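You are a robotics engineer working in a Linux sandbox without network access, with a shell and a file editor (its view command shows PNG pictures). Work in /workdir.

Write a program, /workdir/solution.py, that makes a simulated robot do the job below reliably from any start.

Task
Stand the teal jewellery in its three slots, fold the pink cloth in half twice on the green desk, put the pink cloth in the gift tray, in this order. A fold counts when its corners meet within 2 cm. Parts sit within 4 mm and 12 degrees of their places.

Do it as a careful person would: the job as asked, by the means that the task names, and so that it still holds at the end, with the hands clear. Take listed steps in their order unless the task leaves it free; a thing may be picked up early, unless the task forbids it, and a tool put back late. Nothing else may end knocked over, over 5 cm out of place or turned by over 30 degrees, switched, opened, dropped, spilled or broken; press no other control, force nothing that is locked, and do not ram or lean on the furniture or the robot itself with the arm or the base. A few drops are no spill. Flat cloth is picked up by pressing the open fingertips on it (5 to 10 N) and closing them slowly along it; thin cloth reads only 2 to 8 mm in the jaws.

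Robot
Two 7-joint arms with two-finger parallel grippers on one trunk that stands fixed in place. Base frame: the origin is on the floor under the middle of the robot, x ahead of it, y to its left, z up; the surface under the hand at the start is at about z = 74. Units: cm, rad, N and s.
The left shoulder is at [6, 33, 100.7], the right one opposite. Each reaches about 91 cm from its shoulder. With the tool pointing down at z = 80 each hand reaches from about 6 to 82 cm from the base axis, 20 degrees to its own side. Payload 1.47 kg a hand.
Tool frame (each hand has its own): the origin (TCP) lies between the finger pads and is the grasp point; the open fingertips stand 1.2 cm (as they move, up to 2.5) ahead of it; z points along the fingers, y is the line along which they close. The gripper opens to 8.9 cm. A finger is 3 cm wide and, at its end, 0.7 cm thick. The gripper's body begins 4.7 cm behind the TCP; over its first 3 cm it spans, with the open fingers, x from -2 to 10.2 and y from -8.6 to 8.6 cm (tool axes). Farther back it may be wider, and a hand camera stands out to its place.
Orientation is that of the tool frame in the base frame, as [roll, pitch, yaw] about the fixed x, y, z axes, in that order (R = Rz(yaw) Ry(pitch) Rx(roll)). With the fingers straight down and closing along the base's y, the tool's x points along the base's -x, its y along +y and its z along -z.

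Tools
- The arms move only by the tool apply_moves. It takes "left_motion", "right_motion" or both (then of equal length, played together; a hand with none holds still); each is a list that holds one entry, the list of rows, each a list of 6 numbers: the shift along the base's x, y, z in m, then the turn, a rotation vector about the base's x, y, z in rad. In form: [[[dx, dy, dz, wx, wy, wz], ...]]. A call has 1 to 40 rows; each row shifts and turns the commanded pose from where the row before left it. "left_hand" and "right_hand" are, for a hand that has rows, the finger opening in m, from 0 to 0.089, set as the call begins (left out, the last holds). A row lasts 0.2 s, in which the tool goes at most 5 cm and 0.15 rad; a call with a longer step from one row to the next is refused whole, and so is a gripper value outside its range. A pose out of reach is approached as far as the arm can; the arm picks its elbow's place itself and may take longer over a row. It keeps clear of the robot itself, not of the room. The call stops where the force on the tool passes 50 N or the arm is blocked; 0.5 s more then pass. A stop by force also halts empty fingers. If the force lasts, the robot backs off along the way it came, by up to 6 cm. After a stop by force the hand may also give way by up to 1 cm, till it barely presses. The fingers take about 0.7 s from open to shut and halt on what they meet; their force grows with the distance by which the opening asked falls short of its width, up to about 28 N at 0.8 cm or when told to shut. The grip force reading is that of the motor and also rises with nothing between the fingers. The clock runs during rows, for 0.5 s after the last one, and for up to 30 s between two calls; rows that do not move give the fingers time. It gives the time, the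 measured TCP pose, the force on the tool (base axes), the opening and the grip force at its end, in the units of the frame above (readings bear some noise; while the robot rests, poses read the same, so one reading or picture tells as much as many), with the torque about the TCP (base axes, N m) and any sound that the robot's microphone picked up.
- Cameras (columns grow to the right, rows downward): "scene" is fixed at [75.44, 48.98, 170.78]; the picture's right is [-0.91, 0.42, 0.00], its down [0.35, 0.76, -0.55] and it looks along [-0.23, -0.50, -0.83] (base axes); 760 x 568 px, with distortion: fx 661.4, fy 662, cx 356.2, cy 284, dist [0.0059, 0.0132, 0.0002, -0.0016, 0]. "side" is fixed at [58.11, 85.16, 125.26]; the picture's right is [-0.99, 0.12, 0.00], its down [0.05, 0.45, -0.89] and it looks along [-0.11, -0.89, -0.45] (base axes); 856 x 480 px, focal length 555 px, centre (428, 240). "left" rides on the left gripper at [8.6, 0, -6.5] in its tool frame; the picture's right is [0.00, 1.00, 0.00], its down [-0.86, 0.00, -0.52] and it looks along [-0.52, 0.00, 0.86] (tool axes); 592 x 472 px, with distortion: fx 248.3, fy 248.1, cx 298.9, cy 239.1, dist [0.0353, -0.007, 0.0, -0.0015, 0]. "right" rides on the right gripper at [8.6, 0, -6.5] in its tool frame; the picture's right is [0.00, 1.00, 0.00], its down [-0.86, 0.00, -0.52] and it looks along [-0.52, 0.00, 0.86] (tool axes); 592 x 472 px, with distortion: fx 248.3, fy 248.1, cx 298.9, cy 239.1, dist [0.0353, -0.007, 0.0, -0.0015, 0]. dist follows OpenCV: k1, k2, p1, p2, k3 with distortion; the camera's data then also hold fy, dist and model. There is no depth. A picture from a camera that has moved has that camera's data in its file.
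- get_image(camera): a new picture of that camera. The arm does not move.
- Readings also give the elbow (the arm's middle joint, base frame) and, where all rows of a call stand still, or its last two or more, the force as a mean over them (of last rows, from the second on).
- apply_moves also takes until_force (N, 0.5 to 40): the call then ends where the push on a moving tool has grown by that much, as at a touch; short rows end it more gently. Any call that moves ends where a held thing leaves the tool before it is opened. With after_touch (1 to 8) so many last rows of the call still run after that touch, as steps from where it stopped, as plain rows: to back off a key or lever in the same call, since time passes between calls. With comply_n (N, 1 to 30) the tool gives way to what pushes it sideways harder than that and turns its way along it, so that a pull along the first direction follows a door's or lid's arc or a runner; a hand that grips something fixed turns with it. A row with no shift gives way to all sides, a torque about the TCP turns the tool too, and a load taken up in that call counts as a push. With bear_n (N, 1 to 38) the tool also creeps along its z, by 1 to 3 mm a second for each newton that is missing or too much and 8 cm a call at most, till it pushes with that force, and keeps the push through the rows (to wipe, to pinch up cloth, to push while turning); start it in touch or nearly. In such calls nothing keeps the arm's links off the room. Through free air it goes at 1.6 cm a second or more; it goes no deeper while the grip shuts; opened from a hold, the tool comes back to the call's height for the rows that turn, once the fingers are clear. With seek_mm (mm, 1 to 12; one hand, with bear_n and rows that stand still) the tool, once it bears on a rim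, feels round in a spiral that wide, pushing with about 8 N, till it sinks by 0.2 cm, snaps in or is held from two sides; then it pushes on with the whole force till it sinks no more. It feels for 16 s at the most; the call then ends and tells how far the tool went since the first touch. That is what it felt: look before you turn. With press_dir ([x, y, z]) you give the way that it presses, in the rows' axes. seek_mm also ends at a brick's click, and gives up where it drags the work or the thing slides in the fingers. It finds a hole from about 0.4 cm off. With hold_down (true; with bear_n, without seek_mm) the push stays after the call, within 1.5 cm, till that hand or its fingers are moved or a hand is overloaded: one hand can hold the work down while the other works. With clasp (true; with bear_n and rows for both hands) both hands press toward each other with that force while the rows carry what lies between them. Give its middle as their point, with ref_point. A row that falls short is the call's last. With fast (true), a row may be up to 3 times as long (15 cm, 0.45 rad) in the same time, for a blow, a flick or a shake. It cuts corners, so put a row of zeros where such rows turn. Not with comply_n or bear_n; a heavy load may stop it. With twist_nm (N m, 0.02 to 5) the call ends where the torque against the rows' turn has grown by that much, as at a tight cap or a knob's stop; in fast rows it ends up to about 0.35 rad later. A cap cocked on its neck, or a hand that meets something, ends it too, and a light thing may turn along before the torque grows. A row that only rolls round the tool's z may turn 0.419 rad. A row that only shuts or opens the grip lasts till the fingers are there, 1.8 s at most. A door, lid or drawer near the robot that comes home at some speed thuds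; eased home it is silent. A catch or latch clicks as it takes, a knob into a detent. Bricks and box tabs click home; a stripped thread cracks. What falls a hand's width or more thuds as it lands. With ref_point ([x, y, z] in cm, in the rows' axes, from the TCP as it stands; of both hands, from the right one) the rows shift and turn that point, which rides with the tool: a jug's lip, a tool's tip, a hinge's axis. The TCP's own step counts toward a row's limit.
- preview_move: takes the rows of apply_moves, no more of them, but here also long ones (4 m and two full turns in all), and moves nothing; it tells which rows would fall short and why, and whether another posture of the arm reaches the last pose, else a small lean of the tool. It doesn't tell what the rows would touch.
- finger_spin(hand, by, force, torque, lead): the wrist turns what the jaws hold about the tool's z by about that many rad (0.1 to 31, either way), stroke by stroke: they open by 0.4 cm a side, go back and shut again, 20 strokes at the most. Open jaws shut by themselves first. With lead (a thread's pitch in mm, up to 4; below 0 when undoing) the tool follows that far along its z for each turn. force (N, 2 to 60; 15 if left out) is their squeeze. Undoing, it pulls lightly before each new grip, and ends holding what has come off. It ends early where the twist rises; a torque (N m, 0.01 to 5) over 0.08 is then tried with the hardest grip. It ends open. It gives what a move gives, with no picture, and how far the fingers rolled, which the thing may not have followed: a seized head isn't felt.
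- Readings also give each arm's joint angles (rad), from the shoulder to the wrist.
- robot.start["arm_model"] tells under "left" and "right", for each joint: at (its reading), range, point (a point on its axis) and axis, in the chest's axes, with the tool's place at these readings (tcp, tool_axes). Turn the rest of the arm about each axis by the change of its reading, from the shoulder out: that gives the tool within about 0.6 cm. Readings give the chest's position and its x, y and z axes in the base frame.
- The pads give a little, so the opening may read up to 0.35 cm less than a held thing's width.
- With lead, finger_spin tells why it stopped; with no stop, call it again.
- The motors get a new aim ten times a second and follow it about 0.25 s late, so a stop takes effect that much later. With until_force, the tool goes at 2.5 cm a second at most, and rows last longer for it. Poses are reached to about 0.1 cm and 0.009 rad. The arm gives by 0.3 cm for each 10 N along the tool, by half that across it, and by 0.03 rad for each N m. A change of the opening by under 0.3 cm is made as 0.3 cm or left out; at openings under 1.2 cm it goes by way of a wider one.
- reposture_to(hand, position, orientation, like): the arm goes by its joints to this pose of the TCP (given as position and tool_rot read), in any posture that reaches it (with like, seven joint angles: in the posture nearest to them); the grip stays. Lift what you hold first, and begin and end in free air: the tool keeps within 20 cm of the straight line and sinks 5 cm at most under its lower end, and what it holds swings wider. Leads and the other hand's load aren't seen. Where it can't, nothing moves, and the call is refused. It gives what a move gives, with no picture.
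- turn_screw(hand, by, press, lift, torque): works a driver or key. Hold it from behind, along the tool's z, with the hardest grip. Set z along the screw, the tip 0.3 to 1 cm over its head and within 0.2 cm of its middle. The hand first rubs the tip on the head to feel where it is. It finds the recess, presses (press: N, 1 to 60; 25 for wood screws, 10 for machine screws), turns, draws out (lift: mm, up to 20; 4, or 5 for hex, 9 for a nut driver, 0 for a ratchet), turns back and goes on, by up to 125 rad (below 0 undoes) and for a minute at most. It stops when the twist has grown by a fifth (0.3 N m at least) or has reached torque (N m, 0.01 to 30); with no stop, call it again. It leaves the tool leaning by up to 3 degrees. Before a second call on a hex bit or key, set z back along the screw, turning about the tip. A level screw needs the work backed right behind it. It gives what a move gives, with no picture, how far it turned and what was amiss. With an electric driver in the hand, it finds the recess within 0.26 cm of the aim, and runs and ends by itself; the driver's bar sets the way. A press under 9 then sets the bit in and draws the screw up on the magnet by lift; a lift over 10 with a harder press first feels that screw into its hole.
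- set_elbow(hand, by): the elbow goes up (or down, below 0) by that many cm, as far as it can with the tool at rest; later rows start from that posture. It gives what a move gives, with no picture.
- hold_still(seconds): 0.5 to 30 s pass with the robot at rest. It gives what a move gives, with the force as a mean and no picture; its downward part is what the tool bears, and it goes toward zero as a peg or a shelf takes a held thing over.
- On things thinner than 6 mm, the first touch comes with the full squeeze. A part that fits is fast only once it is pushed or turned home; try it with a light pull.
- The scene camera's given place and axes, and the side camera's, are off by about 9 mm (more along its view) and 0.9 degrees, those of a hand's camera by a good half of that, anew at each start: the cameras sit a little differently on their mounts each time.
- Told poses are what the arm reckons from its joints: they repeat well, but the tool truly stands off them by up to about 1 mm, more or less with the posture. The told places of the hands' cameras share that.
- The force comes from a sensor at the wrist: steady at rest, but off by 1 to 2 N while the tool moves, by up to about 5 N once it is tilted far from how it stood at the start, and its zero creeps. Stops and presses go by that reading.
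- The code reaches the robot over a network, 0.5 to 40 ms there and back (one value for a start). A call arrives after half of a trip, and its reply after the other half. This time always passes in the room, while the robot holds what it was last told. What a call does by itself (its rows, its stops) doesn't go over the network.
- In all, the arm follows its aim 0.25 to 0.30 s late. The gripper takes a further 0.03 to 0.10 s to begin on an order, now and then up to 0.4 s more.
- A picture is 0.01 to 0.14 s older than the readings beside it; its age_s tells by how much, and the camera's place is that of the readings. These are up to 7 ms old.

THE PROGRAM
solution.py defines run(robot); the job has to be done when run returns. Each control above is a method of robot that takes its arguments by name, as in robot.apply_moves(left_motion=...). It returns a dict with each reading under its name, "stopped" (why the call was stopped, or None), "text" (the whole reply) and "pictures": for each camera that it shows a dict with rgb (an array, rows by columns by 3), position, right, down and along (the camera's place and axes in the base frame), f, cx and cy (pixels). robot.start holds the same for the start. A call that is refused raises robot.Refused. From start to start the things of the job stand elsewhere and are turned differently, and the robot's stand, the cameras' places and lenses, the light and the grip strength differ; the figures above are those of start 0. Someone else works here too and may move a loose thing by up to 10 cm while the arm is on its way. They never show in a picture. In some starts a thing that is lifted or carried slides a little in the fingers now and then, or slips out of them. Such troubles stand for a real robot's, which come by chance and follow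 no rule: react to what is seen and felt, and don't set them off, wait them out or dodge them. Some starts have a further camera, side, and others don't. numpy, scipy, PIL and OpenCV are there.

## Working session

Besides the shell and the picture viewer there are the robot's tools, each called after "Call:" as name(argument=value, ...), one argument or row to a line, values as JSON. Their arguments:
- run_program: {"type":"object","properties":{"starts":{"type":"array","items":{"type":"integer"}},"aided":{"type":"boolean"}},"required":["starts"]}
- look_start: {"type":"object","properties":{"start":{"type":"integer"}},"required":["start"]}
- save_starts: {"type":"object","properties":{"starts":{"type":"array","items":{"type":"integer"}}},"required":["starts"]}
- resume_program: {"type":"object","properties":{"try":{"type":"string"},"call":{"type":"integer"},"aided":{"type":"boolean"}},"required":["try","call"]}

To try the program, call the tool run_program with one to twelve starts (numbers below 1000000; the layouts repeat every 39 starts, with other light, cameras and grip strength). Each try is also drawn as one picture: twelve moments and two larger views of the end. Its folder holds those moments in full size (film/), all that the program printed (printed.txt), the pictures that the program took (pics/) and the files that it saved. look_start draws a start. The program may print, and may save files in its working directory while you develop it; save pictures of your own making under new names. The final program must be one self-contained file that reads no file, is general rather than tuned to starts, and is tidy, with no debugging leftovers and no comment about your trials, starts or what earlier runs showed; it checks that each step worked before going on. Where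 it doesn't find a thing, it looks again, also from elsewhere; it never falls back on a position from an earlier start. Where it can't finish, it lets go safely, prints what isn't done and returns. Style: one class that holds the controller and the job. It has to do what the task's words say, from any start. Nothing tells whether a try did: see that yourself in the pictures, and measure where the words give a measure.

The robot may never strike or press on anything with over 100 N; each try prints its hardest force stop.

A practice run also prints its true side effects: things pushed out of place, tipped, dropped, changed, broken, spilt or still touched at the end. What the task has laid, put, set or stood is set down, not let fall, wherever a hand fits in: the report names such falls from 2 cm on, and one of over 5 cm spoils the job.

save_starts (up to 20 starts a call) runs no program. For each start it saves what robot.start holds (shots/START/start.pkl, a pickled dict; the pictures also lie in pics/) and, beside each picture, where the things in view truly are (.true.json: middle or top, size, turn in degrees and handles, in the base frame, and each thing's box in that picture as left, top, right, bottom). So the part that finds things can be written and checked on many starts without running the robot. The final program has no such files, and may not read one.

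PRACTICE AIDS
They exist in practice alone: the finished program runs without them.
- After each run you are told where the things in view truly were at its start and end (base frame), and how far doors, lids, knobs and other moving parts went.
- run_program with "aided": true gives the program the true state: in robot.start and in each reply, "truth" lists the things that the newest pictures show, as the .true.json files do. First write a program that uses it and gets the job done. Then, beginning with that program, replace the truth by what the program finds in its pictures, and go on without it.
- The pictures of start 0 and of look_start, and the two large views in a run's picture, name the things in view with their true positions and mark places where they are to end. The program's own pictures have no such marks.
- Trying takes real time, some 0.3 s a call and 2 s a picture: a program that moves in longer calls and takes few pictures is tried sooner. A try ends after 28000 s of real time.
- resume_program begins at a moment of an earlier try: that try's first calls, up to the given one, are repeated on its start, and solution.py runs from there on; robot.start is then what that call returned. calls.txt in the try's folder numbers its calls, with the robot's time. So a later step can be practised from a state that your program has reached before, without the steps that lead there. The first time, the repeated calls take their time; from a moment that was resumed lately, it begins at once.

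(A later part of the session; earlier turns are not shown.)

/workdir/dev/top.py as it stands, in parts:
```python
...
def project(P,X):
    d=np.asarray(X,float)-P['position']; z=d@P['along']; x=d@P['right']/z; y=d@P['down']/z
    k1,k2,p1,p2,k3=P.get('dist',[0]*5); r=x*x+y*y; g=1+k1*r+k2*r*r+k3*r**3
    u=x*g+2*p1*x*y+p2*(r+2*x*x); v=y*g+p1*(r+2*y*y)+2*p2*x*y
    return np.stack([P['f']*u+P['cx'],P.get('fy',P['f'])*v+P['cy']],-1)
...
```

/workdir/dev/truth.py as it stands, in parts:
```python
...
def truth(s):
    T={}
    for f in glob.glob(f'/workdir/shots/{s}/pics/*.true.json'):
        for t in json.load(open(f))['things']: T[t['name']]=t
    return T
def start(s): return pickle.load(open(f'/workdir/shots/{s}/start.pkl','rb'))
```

View /workdir/view/a.png

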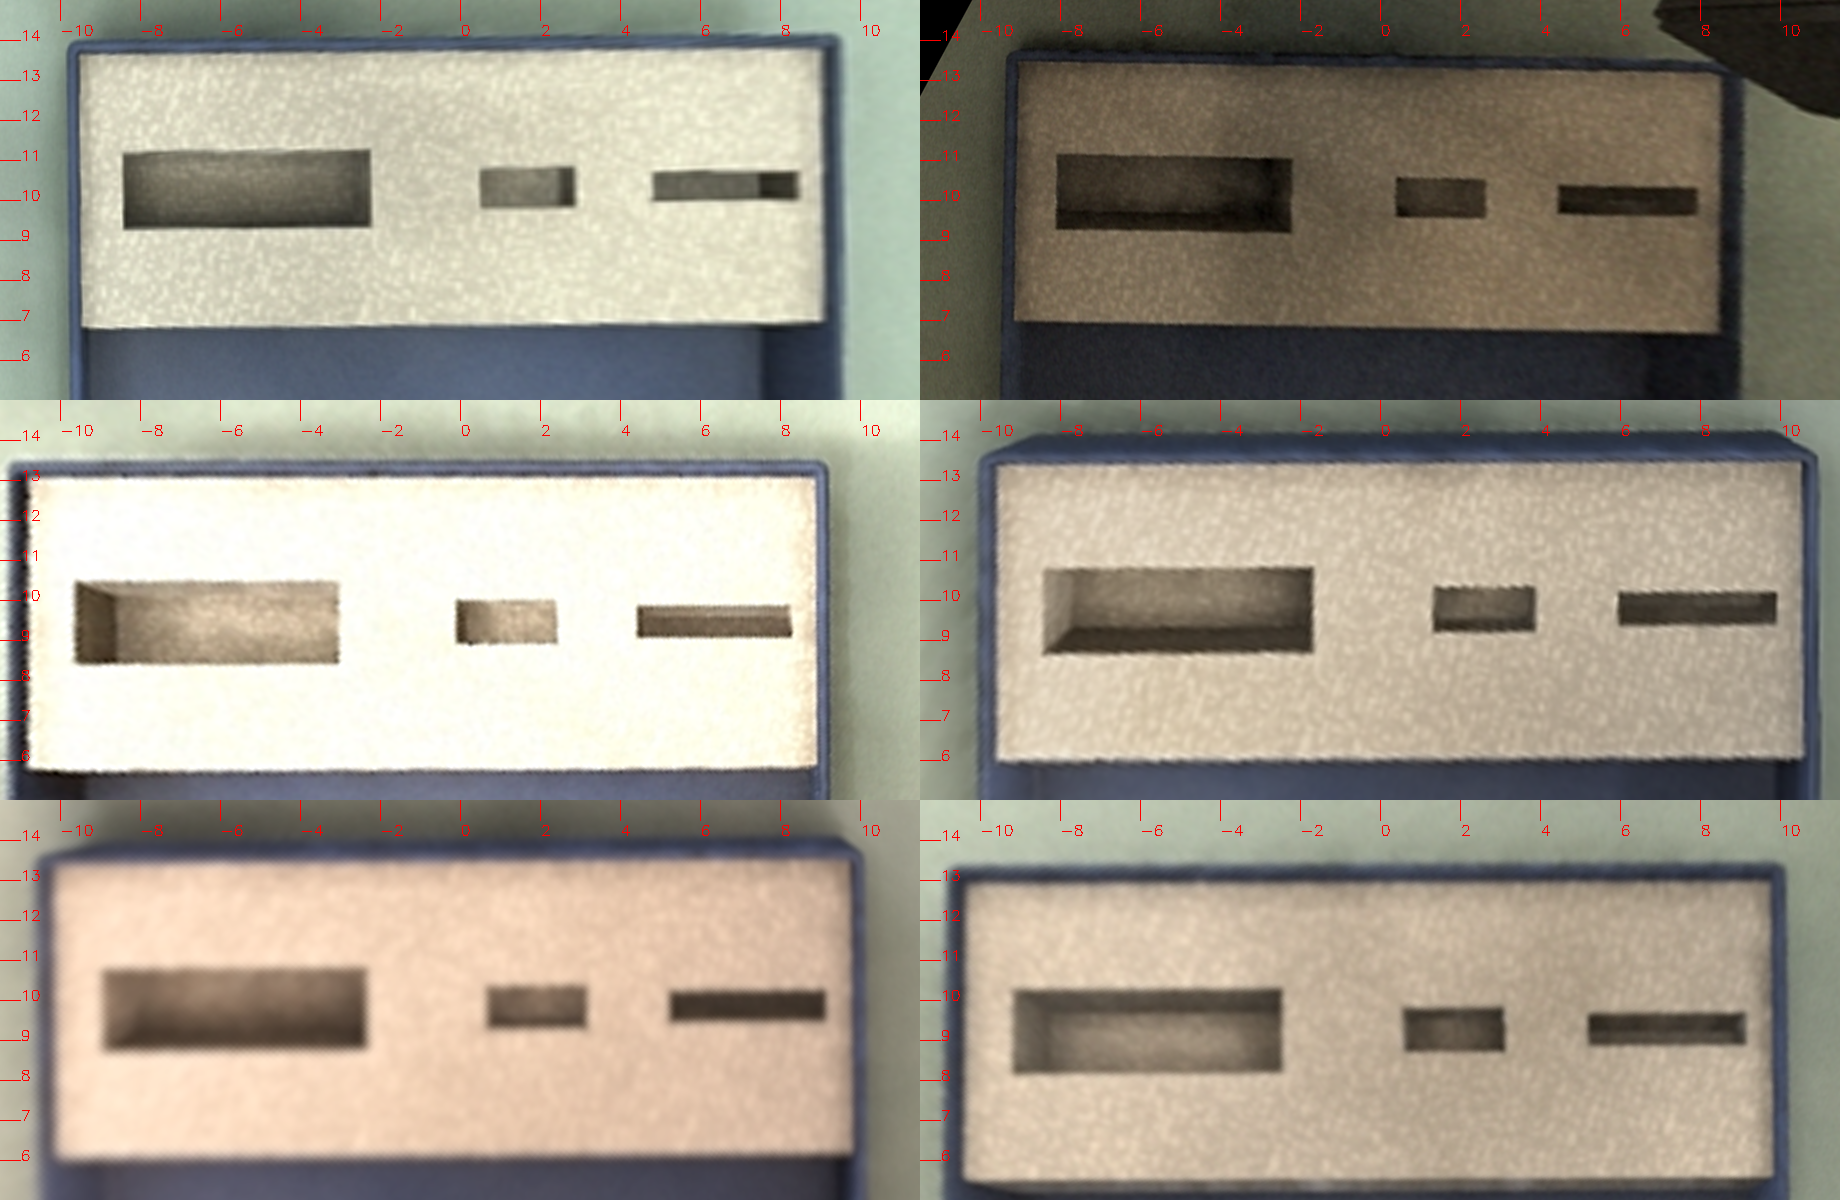

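```bash
cd /workdir; ls; ls dev runs | head -120; cat dev/lib.py; cat solution.py
```

```text
dev
pics
runs
shots
solution.py
start0
view
dev:
__pycache__
arms.pkl
crop.py
kin.py
lib.py
m.py
montage.py
reach.py
top.py
truth.py

runs:
003_start0
004_start0
005_start0
006_start0
007_start0
008_start0
009_start0
010_start0
011_start0
012_start0
013_start0
014_start0
015_start0
016_start0
017_start0
018_start0
019_start0
020_start0
021_start0
022_start1
022_start11
022_start14
022_start18
022_start22
022_start24
022_start25
022_start28
022_start3
022_start35
022_start38
022_start9
import numpy as np, pickle, time, os, cv2
from scipy.spatial.transform import Rotation as Rot
from kin import Arm, rot
np.set_printoptions(precision=2,suppress=True,linewidth=160)
FLIP=np.diag([1.,-1,-1]); Z=np.array([0,0,1.])
SH={'left':np.array([6,33,100.7]),'right':np.array([6,-33,100.7])}
rad=np.radians
def wrap(a): return (a+np.pi)%(2*np.pi)-np.pi
def U(a): return np.array([np.cos(a),np.sin(a),0.])
def tool(phi,tilt=0.,toward=0.):
    return rot(np.cross(U(toward),Z),tilt)@rot(Z,phi)@FLIP
def split(R):
    ax=np.cross(-Z,R[:,2]); n=np.linalg.norm(ax); sw=ax/n*np.arctan2(n,-R[2,2]) if n>1e-9 else np.zeros(3)
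    x=Rot.from_rotvec(-sw).apply(R[:,0]); return sw,np.arctan2(x[1],x[0])
def az(h,p): return np.arctan2(p[1]-SH[h][1],p[0]-SH[h][0])
class J:
    def __init__(s,r):
        s.r=r; s.last=dict(r.start); s.n=0; s.T={}
        s.arm={h:Arm(r.start,h) for h in SH} if 'arm_model' in r.start else pickle.load(open('/workdir/dev/arms.pkl','rb'))
        s.note(r.start)
    def note(s,o):
        s.last.update(o)
        if o.get('truth'): s.T.update({t['name']:t for t in o['truth']})
        return o
    def p(s,h): return np.array(s.last[h+'_position'])
    def R(s,h): return Rot.from_euler('xyz',s.last[h+'_tool_rot']).as_matrix()
    def q(s,h): return np.array(s.last[h+'_joint angles'])
    quiet=False
    def log(s,tag,hs):
        if s.quiet: return
        o=s.last
        for h in hs: print(f"{o['clock']:6.1f} {tag} {h}",s.p(h),'F',o[h+'_ft_force'],'w',o[h+'_gripper_width'],o[h+'_gripper_force'],'q',s.q(h),(o['stopped'] or '')[:60],[l for l in o['text'].split('\n') if 'reach' in l or 'sound' in l or 'heard' in l])
    def repost(s,h,p,R):
        q,e=s.arm[h].ik(np.array(p,float),R,[(-1 if h=='left' else 1)*az(h,p),0.3,0,1.6,0,1.2,0])
        s.note(s.r.reposture_to(hand=h,position=list(map(float,p)),orientation=list(Rot.from_matrix(R).as_euler('xyz')),like=list(q))); s.log('repost',[h])
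    def go(s,v=4.,w=None,n=None,rv=0.13,**k):
        """go(left=[(p,R),..],right=...)"""
        paths={h:k.pop(h) for h in list(k) if h in SH}
        paths={h:(P if isinstance(P,list) else [P]) for h,P in paths.items()}
        keys={}
        for h,P in paths.items():
            p=s.p(h); sw,ph=split(s.R(h)); ref=az(h,p)+(1 if h=='left' else -1)*s.q(h)[6]
            K=[np.r_[p,sw,ref+wrap(ph-ref)]]
            for p,R in P:
                if R is None: K.append(np.r_[p,K[-1][3:]]); continue
                sw,ph=split(R); a=az(h,p); K.append(np.r_[p,sw,a+wrap(ph-a)])
            keys[h]=np.array(K)
        m=len(next(iter(keys.values()))); rows={h:[] for h in keys}
        Rof=lambda k:Rot.from_rotvec(k[3:6])*Rot.from_matrix(rot(Z,k[6])@FLIP)
        for i in range(m-1):
            c=n or int(max(1,*[np.ceil(max(np.linalg.norm(K[i+1,:3]-K[i,:3])/v,(np.linalg.norm(K[i+1,3:6]-K[i,3:6])+abs(K[i+1,6]-K[i,6]))/rv)) for K in keys.values()]))
            for h,K in keys.items():
                for t in range(c):
                    a=K[i]+(K[i+1]-K[i])*t/c; b=K[i]+(K[i+1]-K[i])*(t+1)/c
                    rows[h].append([float(x) for x in np.r_[(b[:3]-a[:3])/100,(Rof(b)*Rof(a).inv()).as_rotvec()]])
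        N=len(next(iter(rows.values())))
        for a in range(0,N,40):
            kk=dict(k); kk.update({h+'_motion':[r[a:a+40]] for h,r in rows.items()})
            if w is not None and a==0: kk.update({h+'_hand':(w[h] if isinstance(w,dict) else w)/100 for h in rows})
            o=s.note(s.r.apply_moves(**kk))
            if o['stopped']: break
        s.log('go',keys); return o
    def grip(s,h,w,n=4,**k):
        hs=[h] if isinstance(h,str) else h
        for h in hs: k.update({h+'_motion':[[[0]*6]*n],h+'_hand':w/100})
        o=s.note(s.r.apply_moves(**k)); s.log('grip',hs); return o
    def wait(s,t): s.note(s.r.hold_still(seconds=t))
    def pic(s,c,tag=''):
        o=s.note(s.r.get_image(camera=c)); s.n+=1
        P=o['pictures'][c]; P=dict(P); P['truth']=dict(s.T); P['state']={k:v for k,v in s.last.items() if k.startswith(('left_','right_','clock'))}
        pickle.dump(P,open(f'p{s.n:02d}_{c}{tag}.pkl','wb')); cv2.imwrite(f'p{s.n:02d}_{c}{tag}.png',P['rgb'][...,::-1])
        if 'pink cloth' in s.T: print('   pic',s.n,c,s.T['pink cloth']['own_corners'],s.T['pink cloth']['lies_open'])
        return P
    def corners(s): return np.array(s.T['pink cloth']['own_corners'])
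    def pinch(s,h,xy,phi,w=3,f=6,tilt=0,toward=0,R=None):
        R=tool(phi,tilt,toward) if R is None else R
        s.go(**{h:(np.r_[xy[:2],81],R)},w=w)
        s.go(**{h:(np.r_[xy[:2],77.5],R)},v=2)
        s.go(**{h:(np.r_[xy[:2],75],R)},v=0.5,until_force=2)
        s.grip(h,0,n=5,bear_n=f)
    def look(s,c=None,h='left'):
        c=np.array(s.T['pink cloth']['centre']) if c is None else c
        s.go(**{h:([c[0]-14,c[1],100],tool(0,rad(30),0))},w=8.9); return s.pic(h)
    def pinch(s,h,xy,phi,w=4,f=7,tilt=0,toward=0,R=None):
        R=tool(phi,tilt,toward) if R is None else R
        s.go(**{h:[(np.r_[xy[:2],84],R),(np.r_[xy[:2],77.6],R)]},w=w)
        s.go(**{h:(np.r_[xy[:2],75],R)},v=0.5,until_force=2)
        s.note(s.r.apply_moves(**{h+'_motion':[[[0]*6]*3]},bear_n=f)); s.log('bear',[h])
        s.grip(h,0,n=5,bear_n=f)
    def stretch(s,x,y,z,d0,fmax=3):
        for d in np.arange(d0,22,0.5):
            s.go(left=([x,y+d,z],None),right=([x,y-d,z],None),v=0.5)
            if abs(s.last['left_ft_force'][1]-s.last['right_ft_force'][1])>fmax: break
        return d
    def pinch(s,h,xy,phi,w=4,f=7,tilt=0,mid=0.6):
        """tilt about the closing line; the low edge of the tips lands on xy"""
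        R=tool(phi,abs(tilt),phi if tilt>=0 else phi+np.pi)
        off=R@[-1.5*np.sign(tilt)*min(1,abs(tilt)/0.2),0,2.5]
        c=np.r_[xy[:2],74]-off
        s.go(**{h:[(c+[0,0,7],R),(c+[0,0,1],R)]},w=w)
        s.go(**{h:(c-[0,0,1.5],R)},v=0.5,until_force=2)
        s.note(s.r.apply_moves(**{h+'_motion':[[[0]*6]*3]},bear_n=f,press_dir=[0,0,-1])); s.log('bear',[h])
        s.grip(h,mid,n=3,bear_n=f,press_dir=[0,0,-1])
        if mid: s.grip(h,0,n=3)
    def tipat(s,xy,phi,tilt=0,z=74):
        R=tool(phi,abs(tilt),phi if tilt>=0 else phi+np.pi)
        return np.r_[xy[:2],z]-R@[-1.5*np.sign(tilt)*min(1,abs(tilt)/0.2),0,2.5],R
    def slide(s,moves,f=3):
        """moves: hand -> (xy,phi,tilt,shift)"""
        for h,(xy,phi,tilt,d) in moves.items():
            c,R=s.tipat(xy,phi,tilt)
            s.go(**{h:[(c+[0,0,7],R),(c+[0,0,1],R)]},w=0)
            s.go(**{h:(c-[0,0,1.5],R)},v=0.5,until_force=2)
        s.note(s.r.apply_moves(**{h+'_motion':[[[0]*6]*3] for h in moves},bear_n=f,press_dir=[0,0,-1])); s.log('bear',moves)
        s.go(**{h:(s.p(h)+np.r_[m[3],0],None) for h,m in moves.items()},v=0.5,bear_n=f,press_dir=[0,0,-1])
        s.go(**{h:(s.p(h)+[0,0,8],None) for h in moves})
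    def both_look(s,c=None):
        s.go(right=([45,-25,100],tool(0)),w=8.9); return s.look(c)
    def press_pinch(s,h,xy,phi,w=4,f=7,tilt=0,mid=0.9,hi=5):
        c,R=s.tipat(xy,phi,tilt)
        s.go(**{h:[(c+[0,0,hi],R),(c+[0,0,1.0],R)]},w=w)
        s.go(**{h:(c-[0,0,1.5],R)},v=0.5,until_force=2)
        s.note(s.r.apply_moves(**{h+'_motion':[[[0]*6]*3]},bear_n=f,press_dir=[0,0,-1]))
        s.grip(h,mid,n=2,bear_n=f,press_dir=[0,0,-1]); s.grip(h,0,n=3)
        print('PINCH',h,xy,s.p(h),s.last[h+'_gripper_width'],s.last[h+'_gripper_force'])
        s.go(**{h:(s.p(h)+[0,0,0.6],None)})
import sys; sys.path.insert(0,'/workdir/dev')
from lib import *
def margin(h,p,R):
    d=SH[h]-(p-24.7*R[:,2]); a=d@R[:,2]
    return 64.8-np.hypot(np.linalg.norm(d-a*R[:,2])-7.6,a)
def run(robot):
    t0=time.time()
    j=J(robot); j.quiet=True
    pickle.dump(robot.start,open('start.pkl','wb'))
    def rough(h,p,R):
        s=1 if h=='left' else -1; a=az(h,p); ph=split(R)[1]
        like=[-s*a,0.0,0,2.0,0,1.0,s*wrap(ph-a)]
        j.note(robot.reposture_to(hand=h,position=list(map(float,p)),orientation=list(Rot.from_matrix(R).as_euler('xyz')),like=like)); print(h,p,j.q(h),j.last['clock'])
    rough('left',np.array([36,22,103.]),tool(0,rad(20),0)); j.pic('left','_over')
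    rough('right',np.array([36,-22,103.]),tool(0,rad(20),0)); j.pic('right','_over')
    def look(h,T,dphi,H,tag):
        a=az(h,T)
        for tl in range(0,60,5):
            R=tool(a+rad(dphi),rad(tl),a); p=T-H*R[:,2]
            if margin(h,p,R)>2: break
        o=j.go(v=5,**{h:(p,R)}); j.pic(h,tag); print(tag,p,tl,j.p(h),j.q(h),o['stopped'])
    T=j.T['blue gift tray']; c=np.array(T['centre']); a=rad(T['yaw'])
    S=c+10.3*U(a+np.pi/2)
    j.go(left=([32,42,105],tool(0)))
    look('right',c,0,24,'_tray')
    look('right',S,90,18,'_tray'); look('right',S,0,9,'_tray'); look('right',S,-90,14,'_tray')
    r=np.array(j.T['jewellery rest']['centre'])
    look('right',r,-20,16,'_rest')
    j.go(right=([32,-35,105],tool(0)))
    look('left',r,0,24,'_rest'); look('left',r,90,14,'_rest'); look('left',r,-70,18,'_rest')
    print('real',time.time()-t0)
```

```bash
cd /workdir; cat dev/top.py dev/truth.py dev/montage.py dev/m.py dev/crop.py; ls runs/022_start1; df -h /workdir | tail -1
```

```text
#!/usr/bin/env python3
import sys,pickle,numpy as np,cv2,os
sys.path.insert(0,'/workdir/dev')
from montage import mont,save
def project(P,X):
    d=np.asarray(X,float)-P['position']; z=d@P['along']; x=d@P['right']/z; y=d@P['down']/z
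    k1,k2,p1,p2,k3=P.get('dist',[0]*5); r=x*x+y*y; g=1+k1*r+k2*r*r+k3*r**3
    u=x*g+2*p1*x*y+p2*(r+2*x*x); v=y*g+p1*(r+2*y*y)+2*p2*x*y
    return np.stack([P['f']*u+P['cx'],P.get('fy',P['f'])*v+P['cy']],-1)
def top(P,c,half=24,res=0.1,z=74.1):
    g=np.arange(-half,half,res); X=np.stack(np.broadcast_arrays(c[0]-g[:,None],c[1]-g[None,:],z),-1)
    uv=project(P,X).astype(np.float32)
    im=cv2.remap(P['rgb'],uv[...,0],uv[...,1],cv2.INTER_CUBIC)
    px=lambda p:(int(round((c[1]-p[1]+half)/res)),int(round((c[0]-p[0]+half)/res)))
    return im,px
if __name__=='__main__':
    ims=[];fs=sys.argv[4:]
    for f in fs:
        P=pickle.load(open(f,'rb')); t=P['truth']['pink cloth']; C=np.array(t['own_corners'])
        im,px=top(P,np.round(t['centre']))
        for i,c in enumerate(C): cv2.circle(im,px(c),3,(0,0,255),-1); cv2.putText(im,str(i),px(c+[0.5,-0.5,0]),0,0.6,(0,0,255),2)
        cv2.putText(im,str(np.round(t['centre'][:2])),(5,470),0,0.6,(255,255,0),2)
        ims.append(im)
    save('/workdir/view/'+sys.argv[1]+'.png',mont(ims,int(sys.argv[2]),float(sys.argv[3]),[os.path.basename(f)[:-4] for f in fs]))
import json,glob,pickle,numpy as np
def truth(s):
    T={}
    for f in glob.glob(f'/workdir/shots/{s}/pics/*.true.json'):
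        for t in json.load(open(f))['things']: T[t['name']]=t
    return T
def start(s): return pickle.load(open(f'/workdir/shots/{s}/start.pkl','rb'))
import pickle,sys,numpy as np,cv2
def mont(ims,cols,scale=1.0,labels=None):
    h=max(i.shape[0] for i in ims); w=max(i.shape[1] for i in ims)
    rows=(len(ims)+cols-1)//cols
    M=np.zeros((rows*h,cols*w,3),np.uint8)
    for k,i in enumerate(ims):
        i=i.copy()
        if labels: cv2.putText(i,str(labels[k]),(5,28),0,0.9,(255,255,0),2)
        M[k//cols*h:k//cols*h+i.shape[0],k%cols*w:k%cols*w+i.shape[1]]=i
    return cv2.resize(M,None,fx=scale,fy=scale,interpolation=cv2.INTER_AREA)
def save(p,im): cv2.imwrite(p,im[...,::-1])
if __name__=='__main__':
    for a in range(0,39,13):
        ims=[pickle.load(open(f'shots/{s}/start.pkl','rb'))['pictures']['scene']['rgb'] for s in range(a,a+13)]
        save(f'view/scene_{a}.png',mont(ims,4,0.6,list(range(a,a+13))))
#!/usr/bin/env python3
"""m.py out cols scale files..."""
import sys,cv2,os
sys.path.insert(0,'/workdir/dev')
from montage import mont,save
out,cols,scale=sys.argv[1],int(sys.argv[2]),float(sys.argv[3]); fs=sys.argv[4:]
ims=[cv2.imread(f)[...,::-1] for f in fs]
save('/workdir/view/'+out+'.png',mont(ims,cols,scale,[os.path.basename(f)[:-4] for f in fs]))
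#!/usr/bin/env python3
"""crop.py out cols half_cm files.pkl : crops each picture round the cloth"""
import sys,pickle,numpy as np,cv2,os
sys.path.insert(0,'/workdir/dev')
from montage import mont,save
from top import project
out,cols,half=sys.argv[1],int(sys.argv[2]),float(sys.argv[3]); fs=sys.argv[4:]; ims=[]
for f in fs:
    P=pickle.load(open(f,'rb')); c=np.array(P['truth']['pink cloth']['centre']); uv=project(P,c)
    r=half*P['f']/((c-P['position'])@P['along']); s=225/r
    M=np.array([[s,0,225-s*uv[0]],[0,s,225-s*uv[1]]]); im=cv2.warpAffine(P['rgb'],M,(450,450),flags=cv2.INTER_CUBIC)
    ims.append(im)
save('/workdir/view/'+out+'.png',mont(ims,cols,1.0,[os.path.basename(f)[:-4] for f in fs]))
calls.txt
film
film.png
p01_left_over.pkl
p01_left_over.png
p02_right_over.pkl
p02_right_over.png
p03_right_tray.pkl
p03_right_tray.png
p04_right_tray.pkl
p04_right_tray.png
p05_right_tray.pkl
p05_right_tray.png
p06_right_tray.pkl
p06_right_tray.png
p07_right_rest.pkl
p07_right_rest.png
p08_left_rest.pkl
p08_left_rest.png
p09_left_rest.pkl
p09_left_rest.png
p10_left_rest.pkl
p10_left_rest.png
pics
printed.txt
solution.py
start.pkl
/dev/vda        252G  2.3G   79G   3% /
```

```bash
cd /workdir; python3 dev/m.py a 4 0.7 runs/022_start3/p*.png runs/022_start1/p01*.png runs/022_start25/p04*.png; python3 - <<'E'
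import pickle
S=pickle.load(open('runs/022_start3/start.pkl','rb'))
print(S.keys())
for t in S['truth']: print(t)
print({k:(v if k!='rgb' else v.shape) for k,v in S['pictures']['scene'].items()})
print({k:(v if k!='rgb' else v.shape) for k,v in S['pictures']['left'].items()})
E
```

```text
dict_keys(['stopped', 'text', 'clock', 'left_position', 'left_tool_rot', 'left_ft_force', 'left_torque', 'left_gripper_width', 'left_gripper_force', 'left_joint angles', 'left_elbow', 'right_position', 'right_tool_rot', 'right_ft_force', 'right_torque', 'right_gripper_width', 'right_gripper_force', 'right_joint angles', 'right_elbow', 'chest position', 'chest axes', 'truth', 'pictures', 'arm_model'])
{'name': 'blue gift tray', 'centre': [50.3, -32.3, 75.4], 'size': [20.6, 28.0, 2.8], 'yaw': -14.0, 'tilt': 0, 'foot_top_z': [74.0, 76.8]}
{'name': 'teal resin bangle', 'centre': [37.0, 15.5, 78.2], 'size': [7.6, 7.6, 2.0], 'yaw': 96.0, 'tilt': 90, 'foot_top_z': [74.1, 82.3]}
{'name': 'teal resin ring', 'centre': [37.7, 8.1, 76.5], 'size': [2.6, 2.6, 1.0], 'yaw': 96.0, 'tilt': 90, 'foot_top_z': [75.1, 77.9]}
{'name': 'teal resin pendant', 'centre': [38.2, 2.8, 76.7], 'size': [4.0, 4.0, 0.7], 'yaw': 96.0, 'tilt': 90, 'foot_top_z': [74.6, 78.8]}
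{'name': 'pink cloth', 'centre': [61.0, 11.0, 75.7], 'corners': [[54.0, 21.5, 75.3], [58.9, 4.0, 74.1], [68.2, 3.7, 74.1], [66.7, 21.3, 74.1]], 'top_z': 80.0, 'own_corners': [[67.9, 5.0, 74.1], [58.1, 7.6, 74.1], [59.4, 23.1, 75.2], [66.7, 21.3, 74.1]], 'lies_open': 0.27}
{'name': 'green desk', 'top': [54.9, -11.2, 74.0], 'size': [87.4, 48.0], 'yaw': -90.0}
{'name': 'gift tray', 'top': [49.5, -35.9, 74.4], 'size': [19.8, 19.8], 'yaw': -14.0}
{'name': 'jewellery rest', 'centre': [37.5, 10.3, 75.0], 'size': [21.0, 6.0, 2.0], 'yaw': -84.0, 'tilt': 0, 'foot_top_z': [74.0, 76.0]}
{'position': array([ 54.72, -94.09, 149.73]), 'right': array([0.9985, 0.0548, 0.    ]), 'down': array([ 0.0366, -0.6667, -0.7445]), 'along': array([-0.0408,  0.7433, -0.6677]), 'f': 592.8, 'cx': 356.2, 'cy': 284.0, 'fy': 593.3, 'dist': array([ 0.0059,  0.0132,  0.0002, -0.0016,  0.    ]), 'model': 'radial', 'age_s': 0.104, 'rgb': (568, 760, 3)}
{'position': array([ 34.66,  16.55, 109.79]), 'right': array([ 2.e-04,  1.e+00, -1.e-03]), 'down': array([8.561e-01, 4.000e-04, 5.168e-01]), 'along': array([ 0.5168, -0.001 , -0.8561]), 'f': 248.3, 'cx': 298.9, 'cy': 239.1, 'fy': 248.1, 'dist': array([ 0.0353, -0.007 ,  0.    , -0.0015,  0.    ]), 'model': 'radial', 'age_s': 0.111, 'rgb': (472, 592, 3)}
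```

View /workdir/view/a.png

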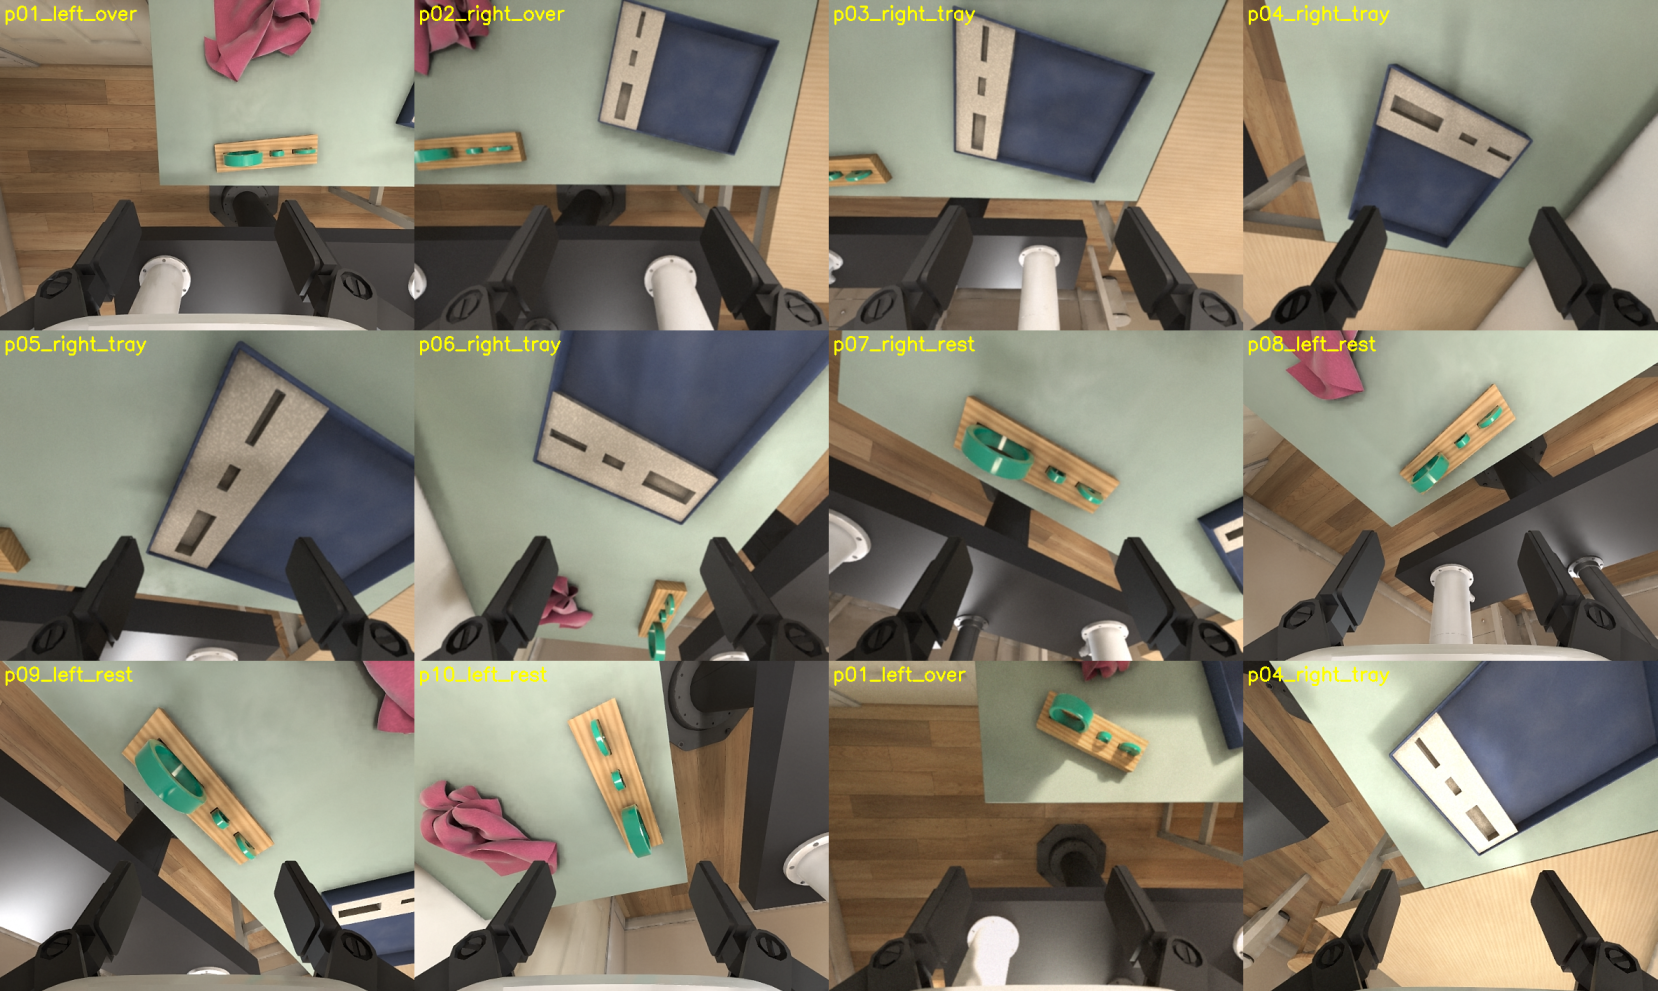

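```bash
cd /workdir; cat > dev/colstat.py <<'E'
import sys; sys.path.insert(0,'/workdir/dev')
from truth import *; from top import project
import cv2
np.set_printoptions(precision=2,suppress=True,linewidth=200)
def U(a): return np.array([np.cos(a),np.sin(a),0.])
def samp(P,X):
    uv=project(P,np.array(X)); h,w=P['rgb'].shape[:2]
    ok=(uv[:,0]>3)&(uv[:,0]<w-3)&(uv[:,1]>3)&(uv[:,1]<(280 if w==592 else h-3))
    if ok.sum()<len(X)*0.5: return None
    uv=uv[ok].astype(int); return np.median(P['rgb'][uv[:,1],uv[:,0]].astype(float),0)
rng=np.random.default_rng(0)
out={}
for s in range(40):
    T=truth(s); S=start(s)
    for c in('left','right','scene'):
        P=S['pictures'][c]
        t=T['blue gift tray']; a=np.radians(t['yaw']); tc=np.array(t['centre'])
        r=T['jewellery rest']; b=np.radians(r['yaw']); rc=np.array(r['centre'])
        d=np.array(T['green desk']['top']); cl=np.array(T['pink cloth']['centre'])
        g=lambda c,a,x,y,z:[np.r_[(c+rng.uniform(*x)*U(a)+rng.uniform(*y)*U(a+np.pi/2))[:2],z] for _ in range(60)]
        D=samp(P,g(d,0,(-20,20),(-5,40) if c=='left' else (-40,5),74))
        if D is None: continue
        for n,X in dict(blue=g(tc,a,(-6,6),(-9,2),74.4),insert=g(tc,a,(-8,8),(8,12),76.6),rest=g(rc,b,(-9,9),(-2,2),76),pink=g(cl,0,(-3,3),(-3,3),76)).items():
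            v=samp(P,X)
            if v is not None: out.setdefault((n,c=='scene'),[]).append((s,v,D))
        out.setdefault(('desk',c=='scene'),[]).append((s,D,D))
for k,L in sorted(out.items()):
    V=np.array([l[1] for l in L])+5; D=np.array([l[2] for l in L])+5
    f=lambda V:np.c_[np.log(V[:,0]/V[:,1]),np.log(V[:,2]/V[:,1]),np.log(V.mean(1))]
    print(k,len(L),'abs',*[np.percentile(f(V)[:,i],[0,5,50,95,100]) for i in range(3)])
    print('            rel',*[np.percentile((f(V)-f(D))[:,i],[0,5,50,95,100]) for i in range(3)])
E
python3 dev/colstat.py
```

```text
('blue', False) 44 abs [-0.18 -0.13 -0.07 -0.    0.04] [0.11 0.13 0.19 0.25 0.26] [4.08 4.28 4.55 4.87 5.  ]
            rel [-0.36 -0.11 -0.03  0.01  0.03] [0.02 0.22 0.32 0.36 0.37] [-0.7  -0.66 -0.5  -0.23 -0.03]
('blue', True) 40 abs [-0.19 -0.15 -0.08 -0.02 -0.01] [0.13 0.16 0.21 0.25 0.3 ] [3.81 3.97 4.3  4.63 4.77]
            rel [-0.1  -0.06 -0.04 -0.01 -0.  ] [0.3  0.31 0.34 0.36 0.38] [-0.66 -0.62 -0.49 -0.32 -0.24]
('desk', False) 62 abs [-0.11 -0.08 -0.03  0.1   0.32] [-0.23 -0.19 -0.13 -0.05  0.17] [4.7  4.77 5.07 5.36 5.46]
            rel [0. 0. 0. 0. 0.] [0. 0. 0. 0. 0.] [0. 0. 0. 0. 0.]
('desk', True) 40 abs [-0.14 -0.11 -0.04  0.01  0.05] [-0.22 -0.18 -0.12 -0.08 -0.06] [4.3  4.43 4.79 5.15 5.24]
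            rel [0. 0. 0. 0. 0.] [0. 0. 0. 0. 0.] [0. 0. 0. 0. 0.]
('insert', False) 33 abs [0.01 0.02 0.06 0.1  0.12] [-0.19 -0.17 -0.11 -0.08 -0.07] [4.89 5.01 5.3  5.47 5.48]
            rel [0.04 0.06 0.11 0.14 0.16] [-0.06 -0.03  0.    0.05  0.08] [-0.04  0.07  0.24  0.42  0.47]
('insert', True) 40 abs [-0.01 -0.    0.08  0.14  0.15] [-0.26 -0.2  -0.13 -0.06  0.03] [4.72 4.75 5.08 5.39 5.51]
            rel [0.05 0.07 0.13 0.17 0.24] [-0.12 -0.04  0.    0.07  0.14] [-0.33  0.08  0.31  0.49  0.6 ]
('pink', False) 33 abs [0.38 0.46 0.56 0.67 0.71] [0.   0.04 0.12 0.19 0.21] [4.28 4.36 4.58 4.82 4.99]
            rel [0.31 0.47 0.58 0.68 0.7 ] [-0.12  0.11  0.25  0.31  0.32] [-0.73 -0.7  -0.45 -0.2  -0.02]
('pink', True) 40 abs [0.38 0.48 0.63 0.72 0.79] [0.05 0.06 0.13 0.19 0.2 ] [3.93 4.01 4.3  4.53 4.55]
            rel [0.5  0.52 0.69 0.75 0.79] [0.15 0.2  0.26 0.31 0.33] [-0.9  -0.82 -0.48 -0.2  -0.14]
('rest', False) 51 abs [-0.38 -0.27  0.06  0.23  0.24] [-0.48 -0.45 -0.35 -0.27 -0.26] [4.43 4.52 4.89 5.13 5.4 ]
            rel [-0.6  -0.23  0.1   0.27  0.3 ] [-0.58 -0.34 -0.23 -0.15 -0.11] [-0.6  -0.44 -0.17  0.03  0.2 ]
('rest', True) 40 abs [-0.58 -0.24  0.06  0.19  0.25] [-0.46 -0.45 -0.37 -0.26 -0.24] [4.09 4.27 4.61 4.95 4.98]
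            rel [-0.54 -0.2   0.1   0.28  0.28] [-0.32 -0.31 -0.23 -0.17 -0.11] [-0.56 -0.42 -0.19  0.11  0.13]
```

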